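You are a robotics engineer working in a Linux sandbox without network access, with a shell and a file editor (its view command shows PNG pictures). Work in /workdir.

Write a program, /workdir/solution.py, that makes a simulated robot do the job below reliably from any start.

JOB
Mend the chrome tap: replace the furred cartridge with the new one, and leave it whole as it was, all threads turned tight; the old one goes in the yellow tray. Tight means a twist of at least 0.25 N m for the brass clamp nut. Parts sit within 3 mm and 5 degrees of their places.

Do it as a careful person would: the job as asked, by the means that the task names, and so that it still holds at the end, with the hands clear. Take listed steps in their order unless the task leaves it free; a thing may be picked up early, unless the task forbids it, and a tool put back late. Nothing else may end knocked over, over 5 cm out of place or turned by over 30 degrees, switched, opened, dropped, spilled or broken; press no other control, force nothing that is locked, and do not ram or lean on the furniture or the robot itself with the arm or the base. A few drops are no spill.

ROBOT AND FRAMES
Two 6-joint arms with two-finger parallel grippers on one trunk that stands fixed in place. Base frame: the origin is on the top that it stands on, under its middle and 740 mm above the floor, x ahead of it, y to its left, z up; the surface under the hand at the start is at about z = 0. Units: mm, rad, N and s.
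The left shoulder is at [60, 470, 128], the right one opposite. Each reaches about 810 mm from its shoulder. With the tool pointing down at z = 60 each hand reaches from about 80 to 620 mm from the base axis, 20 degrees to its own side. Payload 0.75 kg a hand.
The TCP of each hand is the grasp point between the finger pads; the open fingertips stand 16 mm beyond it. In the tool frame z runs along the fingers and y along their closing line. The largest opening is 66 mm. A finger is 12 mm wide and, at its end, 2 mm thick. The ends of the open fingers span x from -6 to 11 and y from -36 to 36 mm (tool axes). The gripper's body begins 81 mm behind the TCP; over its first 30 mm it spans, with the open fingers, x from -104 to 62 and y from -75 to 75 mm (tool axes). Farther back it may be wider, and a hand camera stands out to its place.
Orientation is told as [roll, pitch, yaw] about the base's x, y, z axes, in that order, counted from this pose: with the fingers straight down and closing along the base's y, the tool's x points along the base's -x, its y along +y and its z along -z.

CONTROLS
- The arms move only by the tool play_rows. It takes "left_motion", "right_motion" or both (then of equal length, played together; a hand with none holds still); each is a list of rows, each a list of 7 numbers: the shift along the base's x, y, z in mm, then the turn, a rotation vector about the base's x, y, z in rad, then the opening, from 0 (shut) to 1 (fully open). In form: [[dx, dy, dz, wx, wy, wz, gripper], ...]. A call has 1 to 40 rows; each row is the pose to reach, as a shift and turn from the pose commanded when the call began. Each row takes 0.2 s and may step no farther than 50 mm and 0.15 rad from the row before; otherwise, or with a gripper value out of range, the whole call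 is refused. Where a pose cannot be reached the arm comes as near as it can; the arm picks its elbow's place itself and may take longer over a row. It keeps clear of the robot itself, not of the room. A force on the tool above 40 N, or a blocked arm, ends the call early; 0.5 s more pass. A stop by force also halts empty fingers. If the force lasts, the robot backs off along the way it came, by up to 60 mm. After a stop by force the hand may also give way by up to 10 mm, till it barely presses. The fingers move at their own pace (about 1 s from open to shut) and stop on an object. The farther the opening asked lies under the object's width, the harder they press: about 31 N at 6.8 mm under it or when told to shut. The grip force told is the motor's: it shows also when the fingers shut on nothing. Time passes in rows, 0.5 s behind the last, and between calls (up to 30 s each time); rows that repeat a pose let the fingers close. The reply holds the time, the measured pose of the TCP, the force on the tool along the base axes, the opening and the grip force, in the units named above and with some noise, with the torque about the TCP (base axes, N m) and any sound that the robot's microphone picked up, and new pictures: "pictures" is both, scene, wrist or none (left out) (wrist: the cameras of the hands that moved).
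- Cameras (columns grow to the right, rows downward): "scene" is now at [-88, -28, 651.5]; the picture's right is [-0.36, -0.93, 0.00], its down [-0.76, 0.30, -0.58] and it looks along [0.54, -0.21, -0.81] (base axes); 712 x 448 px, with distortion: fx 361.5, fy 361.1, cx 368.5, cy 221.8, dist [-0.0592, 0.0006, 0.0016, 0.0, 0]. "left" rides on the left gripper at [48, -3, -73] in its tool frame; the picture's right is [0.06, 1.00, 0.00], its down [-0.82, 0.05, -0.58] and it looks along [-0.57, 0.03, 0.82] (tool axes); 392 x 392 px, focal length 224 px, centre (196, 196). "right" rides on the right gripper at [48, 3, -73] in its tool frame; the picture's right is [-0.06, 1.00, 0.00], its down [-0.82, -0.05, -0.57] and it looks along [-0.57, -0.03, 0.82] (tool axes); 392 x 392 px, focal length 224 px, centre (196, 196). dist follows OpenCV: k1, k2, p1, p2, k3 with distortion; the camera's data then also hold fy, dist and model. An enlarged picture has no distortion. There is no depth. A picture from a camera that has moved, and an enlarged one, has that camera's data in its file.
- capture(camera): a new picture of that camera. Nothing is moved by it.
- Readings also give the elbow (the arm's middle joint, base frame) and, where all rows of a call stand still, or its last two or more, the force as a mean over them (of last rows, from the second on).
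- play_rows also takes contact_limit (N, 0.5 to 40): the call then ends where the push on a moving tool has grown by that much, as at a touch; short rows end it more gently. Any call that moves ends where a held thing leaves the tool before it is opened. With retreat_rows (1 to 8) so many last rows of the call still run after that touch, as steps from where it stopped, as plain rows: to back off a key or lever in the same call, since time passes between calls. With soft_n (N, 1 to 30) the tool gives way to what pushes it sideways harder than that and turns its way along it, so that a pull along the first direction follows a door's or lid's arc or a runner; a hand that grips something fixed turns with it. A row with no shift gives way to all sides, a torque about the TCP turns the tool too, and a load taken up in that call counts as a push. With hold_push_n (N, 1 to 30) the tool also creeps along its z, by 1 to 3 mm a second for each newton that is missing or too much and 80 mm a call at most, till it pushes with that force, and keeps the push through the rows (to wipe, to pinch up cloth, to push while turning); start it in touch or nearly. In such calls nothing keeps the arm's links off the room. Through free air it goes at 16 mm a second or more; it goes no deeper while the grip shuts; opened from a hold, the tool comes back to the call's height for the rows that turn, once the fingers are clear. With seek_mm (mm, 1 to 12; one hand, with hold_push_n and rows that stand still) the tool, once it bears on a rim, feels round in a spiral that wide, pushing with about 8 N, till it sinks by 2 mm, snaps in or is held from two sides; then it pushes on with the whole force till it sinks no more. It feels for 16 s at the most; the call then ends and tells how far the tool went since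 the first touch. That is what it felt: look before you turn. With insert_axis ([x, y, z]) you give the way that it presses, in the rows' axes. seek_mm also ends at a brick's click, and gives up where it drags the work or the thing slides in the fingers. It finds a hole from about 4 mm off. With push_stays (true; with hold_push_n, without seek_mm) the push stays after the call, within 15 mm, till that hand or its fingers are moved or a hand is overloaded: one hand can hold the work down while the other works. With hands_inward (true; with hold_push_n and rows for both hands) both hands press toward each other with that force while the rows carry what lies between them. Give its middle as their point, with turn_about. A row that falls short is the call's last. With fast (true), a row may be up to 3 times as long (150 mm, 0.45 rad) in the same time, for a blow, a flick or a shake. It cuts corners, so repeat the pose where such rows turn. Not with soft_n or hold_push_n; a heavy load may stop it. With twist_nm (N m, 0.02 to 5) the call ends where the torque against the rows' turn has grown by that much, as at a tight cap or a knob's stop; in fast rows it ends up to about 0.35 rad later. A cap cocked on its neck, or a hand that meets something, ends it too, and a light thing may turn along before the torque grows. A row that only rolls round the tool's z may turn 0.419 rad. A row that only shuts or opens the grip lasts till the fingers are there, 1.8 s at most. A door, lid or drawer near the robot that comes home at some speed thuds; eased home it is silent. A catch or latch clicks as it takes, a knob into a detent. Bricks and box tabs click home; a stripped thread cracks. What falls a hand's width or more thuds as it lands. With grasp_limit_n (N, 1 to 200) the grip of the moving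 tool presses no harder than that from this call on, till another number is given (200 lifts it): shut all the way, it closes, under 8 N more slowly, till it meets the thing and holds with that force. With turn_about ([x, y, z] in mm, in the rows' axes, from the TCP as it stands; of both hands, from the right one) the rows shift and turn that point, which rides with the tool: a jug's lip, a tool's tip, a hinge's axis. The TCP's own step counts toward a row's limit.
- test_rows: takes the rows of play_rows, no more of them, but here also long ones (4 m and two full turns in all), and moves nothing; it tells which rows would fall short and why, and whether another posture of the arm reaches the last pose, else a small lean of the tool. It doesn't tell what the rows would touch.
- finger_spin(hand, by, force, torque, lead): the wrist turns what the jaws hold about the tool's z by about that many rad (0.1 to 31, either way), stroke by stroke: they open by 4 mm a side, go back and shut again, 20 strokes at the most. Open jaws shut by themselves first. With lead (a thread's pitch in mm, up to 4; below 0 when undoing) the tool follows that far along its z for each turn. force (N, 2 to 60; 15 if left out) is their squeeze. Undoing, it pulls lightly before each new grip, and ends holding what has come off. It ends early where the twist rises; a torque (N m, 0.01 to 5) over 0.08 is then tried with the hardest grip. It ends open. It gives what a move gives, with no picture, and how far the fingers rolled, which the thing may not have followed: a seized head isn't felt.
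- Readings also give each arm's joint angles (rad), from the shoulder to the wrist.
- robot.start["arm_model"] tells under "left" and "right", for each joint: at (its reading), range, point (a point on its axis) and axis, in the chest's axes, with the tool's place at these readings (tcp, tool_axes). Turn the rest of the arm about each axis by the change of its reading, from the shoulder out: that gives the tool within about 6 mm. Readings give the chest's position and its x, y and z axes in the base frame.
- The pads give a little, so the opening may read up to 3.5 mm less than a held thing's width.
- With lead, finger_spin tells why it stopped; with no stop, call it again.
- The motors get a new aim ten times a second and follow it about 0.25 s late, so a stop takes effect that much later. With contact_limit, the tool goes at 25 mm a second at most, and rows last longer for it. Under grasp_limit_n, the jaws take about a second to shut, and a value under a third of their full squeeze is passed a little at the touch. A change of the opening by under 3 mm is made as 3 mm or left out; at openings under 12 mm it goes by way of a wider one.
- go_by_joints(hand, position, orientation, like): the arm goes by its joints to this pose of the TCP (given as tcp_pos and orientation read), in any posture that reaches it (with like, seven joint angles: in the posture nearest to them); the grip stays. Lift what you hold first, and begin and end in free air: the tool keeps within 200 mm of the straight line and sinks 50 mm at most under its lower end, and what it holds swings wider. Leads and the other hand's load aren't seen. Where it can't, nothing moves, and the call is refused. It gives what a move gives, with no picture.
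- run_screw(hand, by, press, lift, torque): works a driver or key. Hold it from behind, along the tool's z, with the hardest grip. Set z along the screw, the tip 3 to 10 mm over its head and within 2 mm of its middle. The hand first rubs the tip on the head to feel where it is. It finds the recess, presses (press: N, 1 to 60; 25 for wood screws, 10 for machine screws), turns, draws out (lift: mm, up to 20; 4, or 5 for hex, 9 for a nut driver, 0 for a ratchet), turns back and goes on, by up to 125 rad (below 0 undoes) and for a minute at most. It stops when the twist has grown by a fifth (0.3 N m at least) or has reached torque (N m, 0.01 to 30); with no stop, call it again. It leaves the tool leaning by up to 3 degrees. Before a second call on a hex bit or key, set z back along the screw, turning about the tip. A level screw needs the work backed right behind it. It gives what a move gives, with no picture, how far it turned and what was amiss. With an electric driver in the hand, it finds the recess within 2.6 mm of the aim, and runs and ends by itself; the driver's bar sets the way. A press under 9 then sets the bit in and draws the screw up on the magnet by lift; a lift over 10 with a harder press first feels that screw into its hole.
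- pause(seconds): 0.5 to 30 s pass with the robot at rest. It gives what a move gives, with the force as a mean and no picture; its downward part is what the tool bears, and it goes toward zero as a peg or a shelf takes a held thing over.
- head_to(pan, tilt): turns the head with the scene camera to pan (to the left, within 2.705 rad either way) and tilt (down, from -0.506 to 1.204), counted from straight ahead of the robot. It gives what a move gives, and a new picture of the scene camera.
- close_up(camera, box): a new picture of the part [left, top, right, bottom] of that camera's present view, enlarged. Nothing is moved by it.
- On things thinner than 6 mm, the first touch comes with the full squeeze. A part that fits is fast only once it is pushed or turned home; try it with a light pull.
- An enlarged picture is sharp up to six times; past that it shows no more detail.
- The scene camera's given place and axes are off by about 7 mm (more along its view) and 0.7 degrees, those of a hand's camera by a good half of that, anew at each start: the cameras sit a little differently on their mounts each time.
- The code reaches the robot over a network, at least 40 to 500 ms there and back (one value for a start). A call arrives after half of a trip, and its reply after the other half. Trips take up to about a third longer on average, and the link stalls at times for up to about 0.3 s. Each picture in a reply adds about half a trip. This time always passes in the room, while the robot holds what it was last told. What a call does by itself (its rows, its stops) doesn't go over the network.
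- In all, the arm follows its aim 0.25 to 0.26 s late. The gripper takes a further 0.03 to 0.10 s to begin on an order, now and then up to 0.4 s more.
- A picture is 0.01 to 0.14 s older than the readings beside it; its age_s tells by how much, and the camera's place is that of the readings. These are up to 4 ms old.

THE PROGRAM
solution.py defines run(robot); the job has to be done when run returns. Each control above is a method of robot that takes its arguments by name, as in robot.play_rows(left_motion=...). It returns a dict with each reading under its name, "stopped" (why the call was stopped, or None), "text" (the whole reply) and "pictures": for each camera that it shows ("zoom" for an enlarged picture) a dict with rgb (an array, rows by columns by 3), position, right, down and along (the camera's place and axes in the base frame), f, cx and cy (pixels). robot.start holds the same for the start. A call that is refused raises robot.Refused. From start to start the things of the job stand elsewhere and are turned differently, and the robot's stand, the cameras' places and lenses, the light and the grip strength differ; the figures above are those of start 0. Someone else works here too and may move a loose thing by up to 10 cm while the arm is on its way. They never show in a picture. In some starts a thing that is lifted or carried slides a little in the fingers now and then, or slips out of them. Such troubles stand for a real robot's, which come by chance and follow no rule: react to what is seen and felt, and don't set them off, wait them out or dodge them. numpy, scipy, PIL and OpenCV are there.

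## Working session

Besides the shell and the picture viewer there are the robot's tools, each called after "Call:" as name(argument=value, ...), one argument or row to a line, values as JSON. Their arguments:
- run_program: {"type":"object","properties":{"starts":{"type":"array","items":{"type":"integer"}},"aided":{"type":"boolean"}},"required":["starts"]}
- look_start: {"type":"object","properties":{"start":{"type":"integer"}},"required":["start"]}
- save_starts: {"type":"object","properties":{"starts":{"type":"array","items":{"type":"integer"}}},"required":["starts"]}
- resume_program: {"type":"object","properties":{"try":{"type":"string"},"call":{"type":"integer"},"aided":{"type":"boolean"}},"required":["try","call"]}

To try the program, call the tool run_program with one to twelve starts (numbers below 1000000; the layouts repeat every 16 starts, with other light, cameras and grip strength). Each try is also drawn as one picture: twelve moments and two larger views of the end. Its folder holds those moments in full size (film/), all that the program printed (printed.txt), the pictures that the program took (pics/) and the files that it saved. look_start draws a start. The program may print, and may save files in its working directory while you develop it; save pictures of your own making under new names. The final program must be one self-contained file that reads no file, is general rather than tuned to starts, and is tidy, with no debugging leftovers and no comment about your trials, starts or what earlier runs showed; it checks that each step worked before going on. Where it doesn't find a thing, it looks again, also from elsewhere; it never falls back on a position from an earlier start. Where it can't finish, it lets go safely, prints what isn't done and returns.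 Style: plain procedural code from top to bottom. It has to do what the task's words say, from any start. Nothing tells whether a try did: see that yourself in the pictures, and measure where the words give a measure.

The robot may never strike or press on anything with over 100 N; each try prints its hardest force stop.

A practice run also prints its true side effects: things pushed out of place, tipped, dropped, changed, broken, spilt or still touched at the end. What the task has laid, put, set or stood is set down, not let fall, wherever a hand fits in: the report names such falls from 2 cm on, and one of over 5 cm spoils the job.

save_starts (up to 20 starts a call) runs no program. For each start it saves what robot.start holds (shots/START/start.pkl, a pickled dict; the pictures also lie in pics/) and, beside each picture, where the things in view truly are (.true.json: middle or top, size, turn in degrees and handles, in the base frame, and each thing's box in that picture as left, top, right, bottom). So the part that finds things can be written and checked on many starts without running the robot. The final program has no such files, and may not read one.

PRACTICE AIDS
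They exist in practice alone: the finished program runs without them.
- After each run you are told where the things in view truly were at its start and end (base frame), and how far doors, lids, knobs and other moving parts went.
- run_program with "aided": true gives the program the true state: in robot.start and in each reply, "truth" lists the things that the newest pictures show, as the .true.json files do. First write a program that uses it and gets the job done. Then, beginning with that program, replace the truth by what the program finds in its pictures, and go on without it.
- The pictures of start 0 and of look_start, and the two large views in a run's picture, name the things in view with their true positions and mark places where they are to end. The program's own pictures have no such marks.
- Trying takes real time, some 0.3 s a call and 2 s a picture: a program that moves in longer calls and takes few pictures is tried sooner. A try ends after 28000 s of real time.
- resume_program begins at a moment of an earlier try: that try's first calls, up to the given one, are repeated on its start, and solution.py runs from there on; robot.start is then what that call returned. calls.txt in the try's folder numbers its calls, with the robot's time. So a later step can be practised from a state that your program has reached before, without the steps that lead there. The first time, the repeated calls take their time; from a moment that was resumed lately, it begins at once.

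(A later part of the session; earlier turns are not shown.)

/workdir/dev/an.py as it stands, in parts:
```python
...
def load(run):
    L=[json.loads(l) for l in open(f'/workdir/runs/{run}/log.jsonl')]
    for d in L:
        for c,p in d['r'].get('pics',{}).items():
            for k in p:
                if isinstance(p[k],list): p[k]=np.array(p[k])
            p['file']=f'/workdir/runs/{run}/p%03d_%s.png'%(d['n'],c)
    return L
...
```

```bash
cd /workdir/dev; cat steps.py main.py m1.py devlog.py sum.sh
```

```text
def regrip_nut(job, top, angle):
    """Open, wind the last joint to angle and take the nut, whose top is at this height."""
    P = upright(job['axis'], top)
    for _ in range(3):
        if job['now']['left_gripper_width'] < 30:
            let_go(job, 'left')
            go(job, 'left', over(job['axis'], 190, YAW), 15)
            approach(job, 'left', holding('nut', P, YAW))
        grip(job, 'left', 1)
        settle(job, 'left', moved(holding('nut', P, heading(tool(job, 'left'))), [0, 0, 5]), 3)
        wind_to(job, angle)
        settle(job, 'left', holding('nut', P, heading(tool(job, 'left'))))
        if take_hold(job, 'left', 'nut', P):
            return
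    raise Slipped('the fingers do not get hold of the nut')


def unscrew(job, top):
    for _ in range(9):
        regrip_nut(job, top, -2.6)
        if roll(job, 5.2, PITCH):
            continue
        top = min(top + 1.25, THREAD_START)
        if top > THREAD_START - .5 and creep(job, 'left', moved(tool(job, 'left'), [0, 0, 12])):
            see_held(job, 'left')
            if part_at(job, 'left')[2, 3] > THREAD_START + 5:
                return
    raise Trouble('the nut does not come off its thread')


def take_off(job, name, P, attempt):
    part, goal = PARTS[name], holding(name, P, YAW, 20 * (name == 'lever'))
    if name == 'lever' or abs(heading(tool(job, 'left')) - YAW) > 10:
        go(job, 'left', at_height(goal, 190), 15)
    approach(job, 'left', goal)
    if name == 'nut':
        unscrew(job, P[2, 3])
    else:
        settle(job, 'left', goal, 1.2)
        if not take_hold(job, 'left', name, P):
            raise Slipped('the fingers missed the ' + name)
    if name == 'lever':
        if tool(job, 'left')[2, 3] < PARTS['shroud']['seat'] + 19.5:
            raise Slipped('the fingers reach past the lever to the shroud')
        play(job, 'left', [np.array([0, 0, 45 + 10 * attempt, 0, 0, 0])], fast=attempt > 0)
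        see_held(job, 'left')
        if part_at(job, 'left')[2, 3] < part['seat'] + 10:
            raise Slipped('the lever stayed on its stem')
    lift_clear(job, 'left')


def set_down(job, name):
    """Take the part in the left hand from over the tap to a free place on the mat."""
    part, taken = PARTS[name], obstacles(job, name)[:, :2]
    turn = 0 if name == 'lever' else YAW
    leave_tap(job, 'left')
    if abs(joints(job, 'left')[5] - .4) > 1.5:
        roll(job, .4 - joints(job, 'left')[5])
    carry(job, 'left', upright(BESIDE, 165 + part['height'], turn), 30)
    for place in PLACES:
        if np.linalg.norm(taken - place, axis=1).min() < part['radius'] + 20:
            continue
        P = upright(place, MAT_Z + part['height'], turn)
        carry(job, 'left', moved(P, [0, 0, 70]), 30)
        carry(job, 'left', moved(P, [0, 0, 22]), 15)
        see_held(job, 'left')
        if creep(job, 'left', carrying(job, 'left', moved(P, [0, 0, 2])), 5) or part_at(job, 'left')[2, 3] < P[2, 3] + 8:
            job['places'][name] = at_height(part_at(job, 'left'), P[2, 3])
            grip(job, 'left', 1)
            go(job, 'left', moved(tool(job, 'left'), [0, 0, 80]), 20)
            return go(job, 'left', over(BESIDE, 200, YAW), 30)
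        carry(job, 'left', moved(P, [0, 0, 70]), 15)
    raise Trouble('there is no free place on the mat for the ' + name)


def strip(job, name, disturbed=False):
    """Take a part off the tap and lay it on the mat; if it slips out on the way, see where it has got to."""
    for attempt in range(6):
        fell = job['places'].get(name)
        if fell is not None and np.hypot(*fell[:2, 3]) > 40:
            return find(job, 'left', name)
        come_near_tap(job)
        P = see_on_tap(job, name, 14 if attempt or disturbed else 0)
        if P is None and fell is not None:
            return find(job, 'left', name)
        if P is None:
            raise Trouble('the %s is not to be seen on the tap' % name)
        if name in ('shroud', 'nut') and not (attempt or disturbed):
            job['axis'] = P[:2, 3]
        try:
            take_off(job, name, P, attempt)
            return set_down(job, name)
        except Slipped:
            let_go(job, 'left')
    raise Trouble('the %s does not come off' % name)


def put_on(job, name):
    """Take the part in the left hand from the mat down on to the tap; false if it had to go back to the mat."""
    part = PARTS[name]
    turn = 0 if name == 'lever' else YAW
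    clear = upright(job['axis'], STEM_TOP + part['height'] + 13, turn)
    carry(job, 'left', upright(BESIDE, 165 + part['height'], turn), 30)
    carry(job, 'left', moved(clear, AWAY['left']), 30)
    see_held(job, 'left')
    carry(job, 'left', clear, 12)
    if push_home(job, 'left', turn):
        return True
    lift_clear(job, 'left')
    set_down(job, name)
    return False


def tighten(job):
    """Run the nut down its thread, then turn it on slowly till it resists with well over the twist asked for."""
    rolled = 0.
    for stroke in range(10):
        regrip_nut(job, max(PARTS['nut']['seat'], THREAD_START - rolled * PITCH / (2 * np.pi)), 2.6)
        if not stroke:
            push_down(job, 'left', 4, 3)
        start, fast = joints(job, 'left')[5], rolled < 11
        stop = roll(job, -5.2 if fast else -3.9, PITCH, .4 if fast else .1, twist_nm=.25)
        rolled += start - joints(job, 'left')[5]
        if 'torque' in stop and rolled > 11:
            break
    else:
        raise Slipped('the nut does not run down its thread')
    for attempt in range(6):
        regrip_nut(job, PARTS['nut']['seat'], .5 + .13 * attempt)
        if 'torque' in roll(job, -.5, pace=.025, twist_nm=TIGHT):
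            return
    raise Slipped('the nut does not come tight')


def press_home(job, name):
    """Press the shroud or the lever down with the fingertips till it snaps in."""
    above = over(job['axis'], PARTS[name]['seat'] + 26, YAW)
    for attempt in range(4):
        if 'snap' in job['heard']:
            return
        grip(job, 'left', .45)
        approach(job, 'left', above)
        settle(job, 'left', above, 2)
        push_down(job, 'left', 30 if attempt else 24, 12)
        if attempt > 1 and 'snap' not in job['heard']:
            play(job, 'left', ramp(np.array([0, 0, -24., 0, 0, 0]), 3))
        approach(job, 'left', over(job['axis'], 193, YAW), 25)
    if 'snap' not in job['heard']:
        raise Slipped('the %s does not snap in' % name)


def check_seat(job, name, slack):
    P = see_on_tap(job, name, 14)
    if P is None or P[2, 3] > PARTS[name]['seat'] + slack or abs(heading(P)) > 5:
        raise Slipped('the %s does not sit on the tap as it should' % name)


def refit(job, name):
    """Put a part back on the tap and make it fast."""
    for _ in range(5):
        try:
            fetch(job, 'left', name)
            job['heard'] = ''
            if not put_on(job, name):
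                continue
            if name == 'nut':
                tighten(job)
            let_go(job, 'left')
            if name in ('shroud', 'lever'):
                check_seat(job, name, PARTS[name]['slack'] + 2)
                press_home(job, name)
            check_seat(job, name, 2.5)
            return leave_tap(job, 'left')
        except Slipped:
            let_go(job, 'left')
            strip(job, name, True)
    raise Trouble('the %s does not go back on to the tap' % name)


def find_tray(job):
    pic = scene_view(job)
    fits = [fit_part(pic, PARTS['tray'], upright(xy, 39), (35, 35, 0), (0, 0, .05), range(-90, 90, 6)) for xy in colour_spots(pic, 'tray')[:2]]
    if not fits:
        raise Trouble('the yellow tray was not found')
    return max(fits, key=lambda fit: fit[1])[0], pic


def take_old(job):
    P = upright(job['axis'], PARTS['cartridge']['seat'])
    usual = bearing(job, 'right', job['axis'])
    go(job, 'right', moved(over(job['axis'], 190, usual, 35), 2 * AWAY['right']), 30, 1.)
    for yaw in (usual, usual - 10, usual + 10):
        go(job, 'right', over(job['axis'], 190, yaw, 35), 20)
        if fit_part(look(job, 'right'), PARTS['stem'], P, (4, 4, 4), (0, 0, .03))[1] > .55:
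            break
    else:
        raise Trouble('the old cartridge is not to be seen in the tap')
    approach(job, 'right', holding('cartridge', P, yaw, 35))
    settle(job, 'right', holding('cartridge', P, yaw, 35))
    if not take_hold(job, 'right', 'cartridge', P):
        raise Slipped('the fingers missed the old cartridge')
    lift_clear(job, 'right')
    leave_tap(job, 'right')


def lying_at(spot):
    """The pose of a cartridge, its foot just touching down, that is being laid on its side at a spot."""
    return upright(spot[:2, 3], 50.5, 110 + heading(spot)) @ small([16, 0, 0, 0, np.radians(65), 0])


def lay_down(job, spot):
    carry(job, 'right', moved(lying_at(spot), [0, 0, 25]), 12)
    carry(job, 'right', moved(lying_at(spot), [0, 0, 10]), 8)
    push_down(job, 'right', 4, 8)
    grip(job, 'right', .55)
    go(job, 'right', moved(tool(job, 'right'), [0, 0, 90]), 15)


def lay_in_tray(job, tray):
    for _ in range(3):
        carry(job, 'right', upright([-100, -150], 190, 70), 30)
        carry(job, 'right', moved(lying_at(tray), [0, 0, 75]), 30)
        see_held(job, 'right')
        tray, seen = fit_part(look(job, 'right', None), PARTS['tray'], tray, (20, 20, 0), (0, 0, .05))
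        if seen > .33:
            return lay_down(job, tray)
        tray = find_tray(job)[0]
    raise Trouble('the yellow tray is not where it seemed to be')


def tray_filled(job):
    """Whether something that is not yellow, and about as large as a cartridge, lies in the tray."""
    tray, pic = find_tray(job)
    colours = colours_at(pic, tray, np.c_[grid((40, 50), 2), np.zeros(41 * 51)])
    blue = np.log((colours[:, 2] + 8) / (colours[:, 1] + 8))
    return np.mean(blue > np.median(blue) + .55) > .12


def remove_old(job):
    """Lift the old cartridge out of the tap and lay it in the tray."""
    for _ in range(4):
        tray = find_tray(job)[0]
        try:
            take_old(job)
            lay_in_tray(job, tray)
        except Slipped:
            let_go(job, 'right')
        if tray_filled(job):
            job['places'].pop('cartridge', None)
            return
    raise Trouble('the old cartridge does not get into the tray')


def put_in(job):
    yaw = bearing(job, 'right', job['axis'])
    clear = upright(job['axis'], PARTS['cartridge']['meets'] + 18, yaw)
    carry(job, 'right', moved(clear, 2 * AWAY['right']), 30)
    carry(job, 'right', clear, 15)
    see_held(job, 'right')
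    if not (push_home(job, 'right', yaw) or push_home(job, 'right', yaw - 10)):
        raise Trouble('the new cartridge does not go into the tap')
    let_go(job, 'right')


def turn_home(job):
    """Turn the new cartridge till its tongue drops into the slot."""
    come_near_tap(job)
    yaw, pushes = YAW, 0
    for attempt in range(8):
        go(job, 'left', over(job['axis'], 188, yaw), 15)
        P = see_stem(job)
        if P is None:
            yaw = YAW + 15 * (-1) ** attempt
            continue
        off = (heading(P) + 90) % 180 - 90
        if pushes and P[2, 3] < 145 + 1.5 * pushes and abs(off) < 2.5 + pushes / 2:
            return leave_tap(job, 'left')
        goal = over(job['axis'], 144, yaw)
        approach(job, 'left', goal)
        settle(job, 'left', goal, 1.2)
        grip(job, 'left', 0)
        roll(job, np.radians(-off), pace=.2)
        push_down(job, 'left', 5, 6)
        pushes += 1
        let_go(job, 'left')
    raise Trouble('the new cartridge does not drop into its slot')


def fit_new(job):
    """Stand the new cartridge in the tap and turn it into its slot."""
    for _ in range(4):
        try:
            fetch(job, 'right', 'cartridge')
            put_in(job)
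        except Slipped:
            let_go(job, 'right')
            if np.hypot(*job['places']['cartridge'][:2, 3]) > 10:
                continue
            del job['places']['cartridge']
        withdraw(job, 'right')
        return turn_home(job)
    raise Trouble('the new cartridge does not stay in the fingers')
def clear_hands(job):
    """Set down whatever is still held, let go, and take both hands away."""
    for hand in ('left', 'right'):
        name = job[hand]['load']
        if name and job['now'][hand + '_gripper_width'] > 5:
            x, y, z = part_at(job, hand)[:3, 3]
            if np.hypot(x, y) > 10 or z > PARTS[name]['meets']:
                if hand == 'left':
                    set_down(job, name)
                else:
                    carry(job, hand, upright([-100, -150], 190, 70), 30)
                    lay_down(job, upright([-150, -100], MAT_Z))
        let_go(job, hand)
        withdraw(job, hand)


def run(robot):
    job = dict(robot=robot, now=robot.start, axis=np.zeros(2), places={}, heard='')
    stack = ['lever', 'shroud', 'nut', 'ring']
    steps = [('find the tap', get_ready, ())]
    steps += [('take the %s off' % name, strip, (name,)) for name in stack]
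    steps += [('lay the old cartridge in the tray', remove_old, ()), ('put the new cartridge in', fit_new, ())]
    steps += [('put the %s back' % name, refit, (name,)) for name in reversed(stack)]
    mishaps = (Trouble, robot.Refused, ValueError, cv2.error)
    try:
        while steps:
            _, step, arguments = steps[0]
            step(job, *arguments)
            steps.pop(0)
        print('The tap has its new cartridge and is whole again; the old one is in the tray.')
    except mishaps as mishap:
        print('Stopped: %s. Not done: %s.' % (mishap, '; '.join(words for words, _, _ in steps)))
    try:
        if 'slab' in job:
            clear_hands(job)
    except mishaps as mishap:
        print('The hands are not clear: %s.' % mishap)
_run=run
def run(robot):
    L=Logger(robot);JOB['robot']=L
    hook('get_ready',before=lambda job:setattr(L,'job',job))
    try: _run(L)
    except Exception as e:
        say(traceback.format_exc()[-600:]);print('CRASHED',L.n,repr(e))
import json, pickle, base64, zlib, traceback
np.set_printoptions(precision=3,suppress=True,linewidth=200)
JOB={}
class Logger:
    def __init__(s,robot,n=0):
        s.robot=robot;s.start=robot.start;s.Refused=robot.Refused;s.n=n-1;s.job=None;s.truth={};s.note('start',{},robot.start)
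    def note(s,name,kw,r):
        s.n+=1
        d={k:v for k,v in r.items() if k!='pictures'}
        for c,p in r.get('pictures',{}).items():
            cv2.imwrite('p%03d_%s.png'%(s.n,c),p['rgb'][:,:,::-1]); d.setdefault('pics',{})[c]={k:v for k,v in p.items() if k!='rgb'}
        tr=r.get('truth') or []
        if r.get('pictures'): s.truth={}
        for t in (tr['things'] if isinstance(tr,dict) else tr):
            if 'centre' in t: s.truth[t['name']]=t
        x={}
        j=s.job
        if j and 'left' in j and 'right' in j and 'base' in j:
            old=j['now']
            if 'left_tcp_pos' in r: j['now']=r
            for h in('left','right'): x[h]=tool(j,h);x[h+'_mount']=j[h]['mount']
            j['now']=old
        extra=[l[:110] for l in r.get('text','').split('\n') if l.startswith(('heard','stopped','left hand','right hand'))]
        if extra: say('!!',*extra)
        with open('log.jsonl','a') as f: f.write(json.dumps(dict(n=s.n,call=name,kw=kw,r=d,x=x),default=lambda o:np.array(o).tolist())+'\n')
        return r
    def __getattr__(s,name):
        return lambda **kw: s.note(name,kw,getattr(s.robot,name)(**kw))
def say(*a):
    with open('dev.txt','a') as f: print(JOB['robot'].n if JOB else 0,*a,file=f)
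def show(job,t='',h='left'):
    r=job['now'];T=tool(job,h);e=np.degrees(Rot.from_matrix(T[:3,:3]@DOWN).as_euler('xyz'))
    say(t,'p',T[:3,3].round(1),'o',e.round(1),'F',r[h+'_contact_force'],'Tz',r[h+'_wrist_torque'][2],'w',r[h+'_gripper_width'],'q6 %.2f'%r[h+'_joint angles'][-1])
def save_state(job):
    j={k:v for k,v in job.items() if k not in('robot','now')}
    for h in('left','right'): j[h]=dict(j[h],pic=None,views=[{k:v for k,v in w.items() if k!='pic'} for w in j[h]['views']])
    j['n']=job['robot'].n
    pickle.dump(j,open('state_%d.pkl'%job['robot'].n,'wb'))
def dev_job(robot):
    old=pickle.loads(zlib.decompress(base64.b64decode(STATE))) if STATE else {}
    robot=Logger(robot,old.pop("n",0));job=JOB;job.update(robot=robot,now=robot.start,axis=np.zeros(2),places={},heard='')
    job.update(old)
    robot.job=job
    return job
def truths(*names):
    return ' '.join('%s %s y%d t%d'%(k.split()[0][:3] if 'cartr' in k else '',[int(c) for c in t['centre']],t['yaw'],t['tilt']) for k,t in JOB['robot'].truth.items() if any(n in k for n in names))
def hook(name,before=None,after=None):
    if name not in globals(): return
    f=globals()[name]
    def g(*a,**k):
        if before: before(*a,**k)
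        r=f(*a,**k)
        if after: after(r,*a,**k)
        return r
    globals()[name]=g
def _fit(r,pic,part,guess,reach,*a,**k):
    name=[k for k,v in PARTS.items() if v is part];name=name[0] if name else '?';P=r[0]
    say('  fit',name,tuple(reach),P[:3,3].round(1),'lean',np.degrees(P[:2,2]).round(1),'yaw %.0f'%heading(P),'seen %.2f'%r[1],'| T',truths(dict(socket='body',stem='cartr').get(name,name)))
hook('fit_part',after=_fit)
hook('see_held',after=lambda r,job,h:say('  held',job[h]['held'][:3,3].round(1),'yaw %.1f'%heading(part_at(job,h))))
hook('see_stem',after=lambda r,job:r is None or say('  stem yaw %.1f'%heading(r)))
hook('take_hold',after=lambda r,job,h,n,P:show(job,'grip '+n,h))
hook('push_down',after=lambda r,job,h,f,*a,**k:show(job,'push %s %s'%(f,k or ''),h))
hook('roll',after=lambda r,job,a,*b,**k:(job['now']['left_gripper_width']<50) and show(job,'roll %.2f'%a))
hook('calibrate',after=lambda r,job,h:len(job[h]['views'])>3 and say('calibration',h,round(r,2),len(job[h]['views'])))
hook('fit_outline',after=lambda r,views,*a,**k:len(views)==2 and say('fingers',r[0].round(3),round(r[1],2)))
for _n in 'strip set_down refit find put_on tighten press_home remove_old lay_in_tray fit_new put_in turn_home clear_hands'.split():
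    hook(_n,before=lambda job,*a,_n=_n,**k:(say('==',_n,*[x for x in a if isinstance(x,str)]),save_state(job)))
hook('clear_yaw',after=lambda r,*a:say('  yaw %.0f'%r))
hook('colour_spots',after=lambda r,pic,n:say('  spots',n,[q.round().tolist() for q in r]))
def _cm(r,pic,name):
    JOB_last[:]=[r]
JOB_last=[]
hook('colour_match',after=_cm)
hook('see_on_mat',after=lambda r,*a:r is None or say('  tint %.2f'%JOB_last[0][1][np.linalg.norm(JOB_last[0][0]-r[:2,3],axis=2)<20].max()))
def _go(r,job,h,goal,pace=25.,*a,**k):
    with open('go.txt','a') as f: print(job['robot'].n,h,pace,*goal[:3,3].round(1),*gap(tool(job,h),goal).round(3),file=f)
hook('go',after=_go)
def _creep(r,job,h,goal,*a):
    say('  creep',r,job['robot'].n-JOB['n0'],'calls, miss',gap(goal,tool(job,h))[:3].round(1),'Fz',job['now'][h+'_contact_force'][2])
hook('creep',before=lambda *a:JOB.update(n0=JOB['robot'].n),after=_creep)
def _slip(self,*a):
    Exception.__init__(self,*a);say('!! SLIPPED',*a)
Slipped.__init__=_slip
def _tr(self,*a):
    Exception.__init__(self,*a);say('!! TROUBLE',*a)
Trouble.__init__=_tr
hook('tray_filled',after=lambda r,job:say('  tray filled',r))
#!/bin/bash
# sum.sh RUN : unusual events per start
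for d in /workdir/runs/$1_start*; do o=$(grep -E "SLIPPED|TROUBLE|left hand|right hand|creep False|thud|crack|Error" $d/dev.txt | grep -vE "torque grew|it sank and|out of reach|creep False [0-9] calls, miss \[.* 3[0-9]\.[0-9 ]\]" | cut -c1-110); [ -n "$o" ] && echo "-- ${d##*start}" && echo "$o"; done; true
```

```bash
cd /workdir/dev; cat vis.py edge.py; cat e18.py; cat lg.py tr.py
```

```text
MAT_Z, SLAB_Z = 9., 29.
SLAB = np.array([65., 90.])      # half sizes of the slab
RES = 2.                         # map pixels per mm
PAD = np.array([90., 115.])


def pose(R, p):
    T = np.eye(4)
    T[:3, :3], T[:3, 3] = R, p
    return T


def inv(T):
    return pose(T[:3, :3].T, -T[:3, :3].T @ T[:3, 3])


def apply(T, X):
    return np.asarray(X, float) @ T[:3, :3].T + T[:3, 3]


def small(v):
    return pose(Rot.from_rotvec(v[3:]).as_matrix(), v[:3])


def told_pose(pic):
    return pose(Rot.from_matrix(np.array([pic['right'], pic['down'], pic['along']]).T).as_matrix(), pic['position'])


def lens(pic):
    return np.array([[pic['f'], 0, pic['cx'] - .5], [0, pic.get('fy', pic['f']), pic['cy'] - .5], [0, 0, 1.]])


def project(K, T, X):
    c = apply(inv(T), X) @ K.T
    return c[..., :2] / np.maximum(c[..., 2:], 1e-6)


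def plane_to_pixels(K, T, z):
    W = inv(T)
    return K @ np.c_[W[:3, 0], W[:3, 1], W[:3, 2] * z + W[:3, 3]]


def warp_points(H, xy):
    q = np.c_[xy, np.ones(len(xy))] @ H.T
    return q[:, :2] / q[:, 2:]


def top_view(img, H, half, res):
    """img redrawn on a plane: columns run along x, rows along y, both from -half."""
    A = np.array([[1 / res, 0, -half[0]], [0, 1 / res, -half[1]], [0, 0, 1]])
    size = tuple(int(2 * h * res) + 1 for h in half)
    return cv2.warpPerspective(img.astype(np.float32), H @ A, size, flags=cv2.INTER_LINEAR | cv2.WARP_INVERSE_MAP)


def grain(g, res):
    g = np.sqrt(np.maximum(g, 0) + 4)
    return cv2.GaussianBlur(g, (0, 0), .7 * res) - cv2.GaussianBlur(g, (0, 0), 4 * res)


def square_up(img, H):
    """Shift, turn and scale H till the slab's side edges and far edge lie where they belong."""
    for reach in (22, 5, 3):
        top = top_view(img, H, PAD, RES)
        core = top[int((PAD[1] - 60) * RES):int((PAD[1] + 60) * RES), int((PAD[0] - 35) * RES):int((PAD[0] + 35) * RES)]
        k = np.median(core[..., 1] / (core[..., 0] + 1))
        teal = top[..., 1] - k * top[..., 0]
        s = np.arange(-reach - 4, reach + 4.01, .25)
        rows, gaps = [], []
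        for mid, n, half in [((x, 90 * y), (0, y), 9) for x in (-18, 0, 18) for y in (-1, 1)] + [((65, y), (1, 0), 6) for y in (-50, 50)]:
            mid, n = np.array(mid, float), np.array(n, float)
            t = np.array([-n[1], n[0]])
            P = (mid + s[:, None, None] * n + np.linspace(-half, half, 25)[:, None] * t + PAD) * RES
            prof = map_coordinates(teal, [P[..., 1], P[..., 0]], order=1, mode='nearest').mean(1)
            step = np.convolve(prof, np.r_[np.ones(8), -np.ones(8)], 'same')
            step[:16] = step[-16:] = 0
            i = int(np.argmax(step))
            lo, hi = prof[i - 10:i - 5].mean(), prof[i + 5:i + 10].mean()
            gaps.append(s[i + 5] - .125 - .25 * np.clip((prof[i - 5:i + 5] - lo) / (hi - lo + 1e-6), 0, 1).sum())
            rows.append([n[0], n[1], mid @ n, n[1] * mid[0] - n[0] * mid[1]])
        fit = least_squares(lambda v: np.array(rows) @ v - gaps, np.zeros(4), loss='soft_l1', f_scale=.5)
        x, y, a, b = fit.x
        H = H @ np.array([[1 + a, -b, x], [b, 1 + a, y], [0, 0, 1]])
    return H, fit.fun


def make_map(img, H):
    """The slab's grain from above and the spots on it that are matched."""
    g = grain(top_view(img.mean(2), H, PAD, RES), RES)
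    spots = np.array([(x, y) for x in np.arange(-56, 57, 7.) for y in np.arange(-80, 81, 7.27)])
    return dict(fine=g, coarse=g[::2, ::2].copy(), spots=np.round(spots))


def match(slab, gray, K, T, res, size, reach, least):
    """Slab spots and the pixels that show them, searched round where the pose T puts them."""
    H = plane_to_pixels(K, T, SLAB_Z)
    ref = slab['fine' if res == RES else 'coarse']
    half = PAD + reach
    scale = np.linalg.norm(T[:3, 3] - [0, 0, SLAB_Z]) / K[0, 0] * res
    if scale < .8:
        gray = cv2.GaussianBlur(gray, (0, 0), .45 / scale)
    g = grain(top_view(gray, H, half, res), res)
    h, r = int(size * res), int(reach * res)
    spots, seen = [], []
    for xy in slab['spots'][::1 if reach < 8 else 2]:
        if (np.abs(xy) + size > SLAB).any():
            continue
        u, v = ((xy + PAD) * res).astype(int)
        c = cv2.matchTemplate(g[v - h:v + h + 2 * r + 1, u - h:u + h + 2 * r + 1], ref[v - h:v + h + 1, u - h:u + h + 1], cv2.TM_CCOEFF_NORMED)
        _, best, _, (i, j) = cv2.minMaxLoc(c)
        if best < least or not (0 < i < 2 * r and 0 < j < 2 * r):
            continue
        sub = [.5 * (a - b) / (a + b - 2 * best - 1e-9) for a, b in ((c[j, i - 1], c[j, i + 1]), (c[j - 1, i], c[j + 1, i]))]
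        spots.append(xy)
        seen.append(xy + (np.array([i, j]) + sub - r) / res)
    return np.array(spots).reshape(-1, 2), np.array(seen).reshape(-1, 2), H


def locate(slab, pic, guess, wide=True):
    """The true pose of a camera from the slab's grain, with the matches used; None where too little is seen."""
    gray, K, T = pic['rgb'].astype(np.float32).mean(2), lens(pic), guess
    for res, size, reach, least, tol in ([(1, 11, 45, .5, 3.)] if wide else []) + [(1, 9, 10, .6, 1.2), (2, 7, 3, .75, .6), (2, 7, 2, .8, .4)]:
        spots, seen, H = match(slab, gray, K, T, res, size, reach, least)
        if len(spots) < 6:
            return None
        _, ok = cv2.estimateAffine2D(spots, seen, ransacReprojThreshold=tol, maxIters=3000)
        if ok is None or ok.sum() < 6:
            return None
        ok = ok.ravel() > 0 if reach > 2 else np.ones(len(ok), bool)
        spots, px = spots[ok], warp_points(H, seen[ok])
        X, mm = np.c_[spots, np.full(len(spots), SLAB_Z)], np.linalg.norm(T[:3, 3] - [0, 0, SLAB_Z]) / K[0, 0]
        prior = np.repeat([.01, 2.], 3) * tol / 3
        fit = least_squares(lambda v: np.r_[(project(K, T @ small(v), X) - px).ravel() * mm, v * prior], np.zeros(6), loss='soft_l1', f_scale=tol / 4, x_scale=[100] * 3 + [1] * 3)
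        T = T @ small(fit.x)
    good = np.hypot(*fit.fun[:-6].reshape(-1, 2).T) < .45
    if good.sum() < 12:
        return None
    cov = np.linalg.inv(fit.jac.T @ fit.jac) * np.mean(fit.fun[:-6].reshape(-1, 2)[good] ** 2) * 4
    return dict(T=T, K=K, spots=spots[good], px=px[good], mm=mm, rms=np.sqrt(np.mean(fit.fun[:-6].reshape(-1, 2)[good] ** 2)), sigma=np.degrees(np.sqrt(np.trace(cov[3:, 3:]))))


def true_shape(views):
    """The stretch, shear and keystone of the map that make all views of it agree."""
    def bend(v):
        return np.array([[1 + v[0], v[1], 0], [0, 1, 0], [v[2] / 100, v[3] / 100, 1]])

    def gaps(v):
        out = [v[:4] * 5]
        for k, w in enumerate(views):
            X = np.c_[warp_points(bend(v), w['spots']), np.full(len(w['spots']), SLAB_Z)]
            out.append((project(w['K'], w['T'] @ small(v[4 + 6 * k:10 + 6 * k]), X) - w['px']).ravel() * w['mm'])
        return np.concatenate(out)
    fit = least_squares(gaps, np.zeros(4 + 6 * len(views)), x_scale='jac')
    return bend(fit.x)
def slopes(pic, blur=1.):
    g = cv2.GaussianBlur(np.sqrt(pic['rgb'].astype(np.float32) + 4), (0, 0), blur)
    return cv2.Sobel(g, cv2.CV_32F, 1, 0, scale=.125 * blur), cv2.Sobel(g, cv2.CV_32F, 0, 1, scale=.125 * blur)


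def sample(img, px):
    flat = px.reshape(-1, px.shape[-2], 2).astype(np.float32)
    return cv2.remap(img, flat[..., 0], flat[..., 1], cv2.INTER_LINEAR).reshape(px.shape[:-1] + img.shape[2:])


def edge_strength(slope, px, normal):
    """How strongly the colour changes at these pixels across, and not along, the expected edge."""
    gx, gy = sample(slope[0], px), sample(slope[1], px)
    nx, ny = normal[..., :1], normal[..., 1:]
    return np.maximum(np.linalg.norm(gx * nx + gy * ny, axis=-1) - np.linalg.norm(gy * nx - gx * ny, axis=-1), 0)


def line(a, b, n=12):
    a, b = np.array(a, float), np.array(b, float)
    return np.c_[a + np.linspace(.08, .92, n)[:, None] * (b - a), np.tile((b - a) / np.linalg.norm(b - a), (n, 1))]


def circle(r, z, start=0, end=360, n=60):
    a = np.radians(np.linspace(start, end, n, endpoint=False))
    return np.c_[r * np.cos(a), r * np.sin(a), np.full(n, z), -np.sin(a), np.cos(a), np.zeros(n)]


def drawn(K, T, outline):
    """Pixels and pixel normals of an outline (rows of point and direction) for a camera at T."""
    px = project(K, T, outline[..., :3])
    t = project(K, T, outline[..., :3] + .05 * outline[..., 3:]) - px
    return px, t[..., ::-1] * [1, -1] / (np.linalg.norm(t, axis=-1, keepdims=True) + 1e-12)


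def fit_outline(views, spread, tries=(), reaches=(8, 5, 3, 2), cap=.25):
    """Find the numbers v that lay outlines on the pictures' edges.

    Each view is (picture, function of v that gives pixels and normals). The best of the tries is refined;
    spread says how far each number is expected from zero. Gives v and the share of the outline that was seen.
    """
    spread = np.array(spread, float)
    v = np.zeros(len(spread))
    if len(tries):
        coarse = [slopes(pic, 2.) for pic, _ in views]
        score = [np.mean([np.minimum(edge_strength(s, *draw(t)), cap).mean() for s, (_, draw) in zip(coarse, views)]) for t in tries]
        v = np.array(tries[int(np.argmax(score))], float)
    fine = [slopes(pic, 1.2) for pic, _ in views]
    for reach in reaches:
        s = np.arange(-reach, reach + .01, .25)
        marks = []
        for slope, (_, draw) in zip(fine, views):
            px, n = draw(v)
            e = edge_strength(slope, px[:, None] + s[:, None] * n[:, None], n[:, None])
            i = np.argmax(e * (1 - .5 * (s / reach) ** 2), 1)
            peak = e[np.arange(len(i)), i]
            weight = np.clip(peak / (.4 * cap), 0, 1) * (np.abs(s[i]) < reach)
            marks.append((px + s[i, None] * n, n, weight))

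        def gaps(u):
            return np.concatenate([((draw(u * spread)[0] - at) * n).sum(1) * w for (_, draw), (at, n, w) in zip(views, marks)] + [.3 * u])
        fit = least_squares(gaps, v / spread, loss='cauchy', f_scale=max(.6, reach / 4), diff_step=1e-4, x_scale=1.)
        v = fit.x * spread
    weight = np.concatenate([m[2] for m in marks])
    return v, np.mean((np.abs(fit.fun[:len(weight)]) < 1.2 * weight) & (weight > .4))
def run(robot):
    job=dev_job(robot)
    hand='right'
    see_held(job,hand);print(part_at(job,hand)[:3,3].round(1),job[hand]['held'][:3,2].round(3),truths('new','body'))
    down = row_for(job, hand, np.array([0, 0, -10., 0, 0, 0]))[:3]
    r=play(job, hand, [np.zeros(6)] * 3, hold_push_n=8, seek_mm=3, insert_axis=(down / np.linalg.norm(down)).tolist())
    print([l for l in r['text'].split('\n') if not l.startswith(('left_','right_','chest','head'))])
    see_held(job,hand);print(part_at(job,hand)[:3,3].round(1),job[hand]['held'][:3,2].round(3),truths('new','body'))
import sys
from an import *
L=load(sys.argv[1]);a,b=int(sys.argv[2]),int(sys.argv[3]);h=sys.argv[4] if len(sys.argv)>4 else 'left'
for d in L:
    if a<=d['n']<=b:
        r=d['r'];kw=dict(d['kw']);m=kw.pop(h+'_motion',None)
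        if h+'_tcp_pos' not in r or d['call']!='play_rows': print(d['n'],d['call']);continue
        T=np.array(d['x'][h]);e=np.degrees(Rot.from_matrix(T[:3,:3]@R0).as_euler('xyz'))
        print(d['n'],'cmd',None if m is None else (len(m),np.round(m[-1],2).tolist()),kw if m else '','->',T[:3,3].round(1),e.round(1),'F',r[h+'_contact_force'],'Tz',r[h+'_wrist_torque'][2],'w',r[h+'_gripper_width'],'q6',r[h+'_joint angles'][-1],(r['stopped'] or '')[:60])
import sys
from an import *
L=load(sys.argv[1]);a,b=int(sys.argv[2]),int(sys.argv[3])
for d in L:
    t=d['r'].get('truth')
    if a<=d['n']<=b and t and d['r'].get('pics'):
        print(d['n'],[(x['name'][-9:],x['centre'],x['yaw'],x['tilt']) for x in t if 'centre' in x and any(k in x['name'] for k in sys.argv[4:])])
```

```bash
cd /workdir/dev; cp -r /workdir/dev/*.py /tmp/ 2>/dev/null; mkdir -p old/v40; cp head.py vis.py edge.py core.py shapes.py parts.py steps.py main.py old/v40/; cat an.py; ls ../runs/040_start134/*.pkl; tail -40 ../runs/040_start134/dev.txt | cut -c1-200
```

```text
import json, numpy as np, cv2
from scipy.spatial.transform import Rotation as Rot
np.set_printoptions(precision=3,suppress=True,linewidth=200)
R0=np.diag([-1.,1.,-1.])
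def load(run):
    L=[json.loads(l) for l in open(f'/workdir/runs/{run}/log.jsonl')]
    for d in L:
        for c,p in d['r'].get('pics',{}).items():
            for k in p:
                if isinstance(p[k],list): p[k]=np.array(p[k])
            p['file']=f'/workdir/runs/{run}/p%03d_%s.png'%(d['n'],c)
    return L
def rgb(p):
    p['rgb']=cv2.imread(p['file'])[:,:,::-1].copy(); return p
def rot(r,h='left'): return Rot.from_euler('xyz',r[h+'_orientation']).as_matrix()@R0
IDX=[0,1,3,4,5,6]
class Arm:
    def __init__(s,st,h='left'):
        m=st['arm_model'][h];c=np.array(st['chest position'])
        s.at=np.array(m['at'])[IDX];s.pt=np.array(m['point'])[IDX]+c;s.ax=np.array(m['axis'])[IDX];s.ax/=np.linalg.norm(s.ax,axis=1)[:,None]
        s.tcp=np.array(m['tcp'])+c;s.R=Rot.from_matrix(np.array(m['tool_axes']).T).as_matrix()
    def fk(s,q):
        R=np.eye(3);t=np.zeros(3);P=[];A=[]
        for j in range(6):
            P.append(R@s.pt[j]+t);A.append(R@s.ax[j])
            Q=Rot.from_rotvec(s.ax[j]*(q[j]-s.at[j])).as_matrix()
            t=t+R@(s.pt[j]-Q@s.pt[j]);R=R@Q
        p=R@s.tcp+t
        J=np.array([np.r_[np.cross(a,p-o),a] for a,o in zip(A,P)]).T
        return p,R@s.R,J
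    def ik(s,p,R,q):
        q=np.array(q,float)
        for _ in range(30):
            a,B,J=s.fk(q);e=np.r_[p-a,Rot.from_matrix(R@B.T).as_rotvec()*200];J=J.copy();J[3:]*=200
            q+=np.linalg.solve(J.T@J+1e-2*np.eye(6),J.T@e)
            if np.abs(e).max()<1e-4:break
        return q
../runs/040_start134/state_116.pkl
../runs/040_start134/state_130.pkl
../runs/040_start134/state_191.pkl
../runs/040_start134/state_206.pkl
../runs/040_start134/state_225.pkl
../runs/040_start134/state_238.pkl
../runs/040_start134/state_265.pkl
../runs/040_start134/state_279.pkl
../runs/040_start134/state_295.pkl
../runs/040_start134/state_317.pkl
../runs/040_start134/state_340.pkl
../runs/040_start134/state_355.pkl
../runs/040_start134/state_383.pkl
../runs/040_start134/state_402.pkl
../runs/040_start134/state_406.pkl
../runs/040_start134/state_420.pkl
../runs/040_start134/state_453.pkl
../runs/040_start134/state_502.pkl
../runs/040_start134/state_517.pkl
../runs/040_start134/state_562.pkl
../runs/040_start134/state_58.pkl
../runs/040_start134/state_74.pkl
../runs/040_start134/state_88.pkl
508 !! left hand out of reach, approached as far as the arm can: row 1 (row 1: joint 3 at its end (1 is at the should
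509   spots shroud [[22.0, 68.0], [116.0, 178.0], [118.0, -184.0], [-70.0, -66.0]]
510 !! left hand out of reach, approached as far as the arm can: row 1 (row 1: joint 3 at its end (1 is at the should
511 !! left hand out of reach, approached as far as the arm can: row 1 (row 1: joint 3 at its end (1 is at the should
513   fit shroud (30, 30, 0) [38.9 35.7 47. ] lean [ 0. -0.] yaw 0 seen 0.67 | T  [390, 274, 28] y-89 t0
513   tint 0.43
513   yaw 40
517   fit shroud (10, 10, 0) [40.5 40.7 47. ] lean [0. 0.] yaw -0 seen 0.53 | T  [390, 274, 28] y-89 t0
517 == find left shroud
519 !! stopped in row 4 (left hand): the force on the tool passed its limit at 40 N (the readings are from after the 
521   fit shroud (30, 30, 0) [32.2 44.3 47. ] lean [0. 0.] yaw -0 seen 0.53 | T  [378, 280, 28] y-88 t0
527 !! left hand out of reach, approached as far as the arm can: row 1 (row 1: joint 3 at its end (1 is at the should
528 !! left hand out of reach, approached as far as the arm can: row 1 (row 1: joint 3 at its end (1 is at the should
529   spots shroud [[116.0, 176.0], [116.0, -182.0], [-78.0, -60.0], [12.0, 74.0]]
530 !! left hand out of reach, approached as far as the arm can: row 1 (row 1: joint 3 at its end (1 is at the should
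531 !! left hand out of reach, approached as far as the arm can: row 1 (row 1: joint 3 at its end (1 is at the should
533   fit shroud (30, 30, 0) [130.4 144.7  47. ] lean [ 0. -0.] yaw 0 seen 0.17 | T  [378, 280, 28] y-88 t0
534 !! left hand out of reach, approached as far as the arm can: row 1 (row 1: joint 3 at its end (1 is at the should
535 !! left hand out of reach, approached as far as the arm can: row 2 (row 2: joint 3 at its end (1 is at the should
537   fit shroud (30, 30, 0) [-47.4 -56.4  47. ] lean [-0. -0.] yaw 0 seen 0.54 | T  [378, 280, 28] y-88 t0
538 !! left hand out of reach, approached as far as the arm can: row 1 (row 1: joint 3 at its end (1 is at the should
539 !! left hand out of reach, approached as far as the arm can: row 1 (row 1: joint 3 at its end (1 is at the should
541   fit shroud (30, 30, 0) [39.3 43.7 47. ] lean [ 0. -0.] yaw 0 seen 0.61 | T  [378, 280, 28] y-88 t0
542 !! left hand out of reach, approached as far as the arm can: row 1 (row 1: joint 3 at its end (1 is at the should
543 !! left hand out of reach, approached as far as the arm can: row 1 (row 1: joint 3 at its end (1 is at the should
544 !! left hand out of reach, approached as far as the arm can: row 1 (row 1: joint 3 at its end (1 is at the should
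546   spots shroud [[-36.0, -56.0], [28.0, -128.0], [190.0, -214.0], [46.0, -62.0]]
548 !! left hand out of reach, approached as far as the arm can: row 1 (row 1: joint 3 at its end (1 is at the should
550   fit shroud (30, 30, 0) [-44.1 -29.7  47. ] lean [ 0. -0.] yaw -0 seen 0.50 | T  [378, 280, 28] y-88 t0
551 !! left hand out of reach, approached as far as the arm can: row 1 (row 1: joint 3 at its end (1 is at the should
552 !! left hand out of reach, approached as far as the arm can: row 1 (row 1: joint 3 at its end (1 is at the should
554   spots shroud [[-18.0, -212.0], [132.0, 74.0], [34.0, -52.0], [30.0, 62.0]]
558   fit shroud (30, 30, 0) [143.6  68.6  47. ] lean [-0. -0.] yaw -0 seen 0.46 | T  [378, 280, 28] y-88 t0
559 !! left hand out of reach, approached as far as the arm can: row 1 (row 1: joint 3 at its end (1 is at the should
560 !! left hand out of reach, approached as far as the arm can: row 1 (row 1: joint 3 at its end (1 is at the should
562   fit shroud (30, 30, 0) [48.6 43.7 47. ] lean [0. 0.] yaw -0 seen 0.41 | T  [378, 280, 28] y-88 t0
562 !! TROUBLE the shroud was not found
562 == clear_hands
567 !! left hand out of reach, approached as far as the arm can: row 1 (row 1: joint 3 at its end (1 is at the should
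570 !! left hand out of reach, approached as far as the arm can: row 1 (row 1: joint 3 at its end (1 is at the should
```

```bash
cd /workdir/dev; python3 - <<'E'
from an import *
L=load('040_start134')
for d in L:
    if 498<=d['n']<=540 and d['call']=='play_rows':
        r=d['r'];T=np.array(d['x']['left'])
        print(d['n'],T[:3,3].round(1),r['left_joint angles'],r['left_contact_force'],(r['stopped'] or '')[:50])
E
```

```text
498 [  3.7  -1.3 191.6] [0.899, 0.911, 0.0, 0.22, 0.04, 2.018, 0.445] [-2.5, 2.8, 1.2] 
499 [  5.6  -2.5 204.3] [0.899, 0.939, 0.0, 0.117, 0.037, 2.049, 0.309] [3.3, -4.1, 5.3] 
502 [  3.5  -0.4 213. ] [0.899, 0.948, 0.0, 0.063, 0.038, 2.082, 0.309] [6.6, -8.1, 7.8] 
503 [  4.1   1.7 213.9] [0.895, 0.962, 0.0, 0.033, 0.038, 2.098, 0.309] [3.3, -5.2, 5.3] 
504 [  4.5   2.3 214. ] [0.895, 0.96, 0.0, 0.035, 0.038, 2.1, 0.307] [6.4, -8.1, 7.5] 
507 [  4.6   3.1 210.1] [0.894, 0.956, 0.0, 0.056, 0.037, 2.098, 0.312] [-7.4, 10.2, -12.5] 
508 [  3.3   4.5 218.2] [0.894, 0.951, 0.0, 0.035, 0.037, 2.11, 0.312] [6.9, -7.2, 3.2] 
510 [  6.7   6.  210.4] [0.887, 0.946, 0.0, 0.079, 0.038, 2.094, 0.307] [-6.5, 8.2, -11.3] 
511 [  6.2   8.7 219.4] [0.885, 0.942, 0.0, 0.049, 0.04, 2.112, 0.305] [5.8, -8.2, 6.8] 
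514 [ 43.8  40.9 217.9] [0.803, 0.881, 0.0, 0.182, 0.009, 2.051, 1.517] [1.0, 0.2, -4.5] 
515 [ 44.4  38.9 188.2] [0.803, 1.009, 0.0, 0.033, 0.014, 2.126, 1.527] [8.0, -7.5, 7.1] 
518 [50.6 21.7 99. ] [0.794, 1.173, 0.0, 0.03, 0.082, 2.058, 0.372] [12.1, -15.9, -3.3] 
519 [ 48.   27.8 101.7] [0.794, 1.168, 0.0, 0.033, 0.068, 2.089, 0.248] [-6.1, 6.9, -5.3] stopped in row 4 (left hand): the force on the too
522 [ 46.4  29.2 110.7] [0.794, 1.14, 0.0, 0.056, 0.07, 2.093, 0.264] [-1.6, 2.4, -6.6] 
523 [ 45.8  26.8 134.6] [0.798, 1.084, 0.0, 0.08, 0.073, 2.077, 0.246] [2.3, -3.1, -0.1] 
524 [ 46.1  26.7 153.8] [0.798, 1.066, 0.0, 0.042, 0.07, 2.089, 0.255] [3.9, -4.5, 1.6] 
525 [ 44.4  27.9 171.2] [0.798, 1.019, 0.0, 0.079, 0.073, 2.077, 0.264] [-8.0, 7.5, -10.7] 
526 [ 44.8  29.3 183.7] [0.794, 1.005, 0.0, 0.059, 0.073, 2.084, 0.26] [-8.9, 9.5, -11.7] 
527 [ 44.8  29.4 183.9] [0.794, 1.004, 0.0, 0.059, 0.073, 2.084, 0.26] [-8.9, 9.2, -10.8] 
528 [ 44.7  29.9 184.1] [0.794, 1.004, 0.0, 0.061, 0.073, 2.086, 0.26] [0.6, -1.8, -4.0] 
530 [ 47.1  34.3 191.5] [0.785, 1.002, 0.0, 0.037, 0.073, 2.1, 0.253] [3.7, -3.9, 1.4] 
531 [ 50.1  36.2 186. ] [0.778, 1.002, 0.0, 0.056, 0.073, 2.093, 0.246] [-8.7, 7.8, -9.9] 
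534 [ 45.   18.6 187.3] [0.812, 1.0, 0.0, 0.056, 0.073, 2.1, 0.281] [2.6, -2.7, 0.2] 
535 [ 23.1   1.4 191.4] [0.866, 1.0, 0.0, 0.04, 0.063, 2.107, 0.326] [-3.5, 4.8, -6.9] 
538 [ 23.8   2.6 194.1] [0.864, 0.997, 0.0, 0.035, 0.063, 2.11, 0.326] [4.5, -6.9, 2.9] 
539 [ 23.7   2.6 194.2] [0.864, 0.997, 0.0, 0.033, 0.063, 2.11, 0.326] [4.8, -5.6, 2.7] 
```

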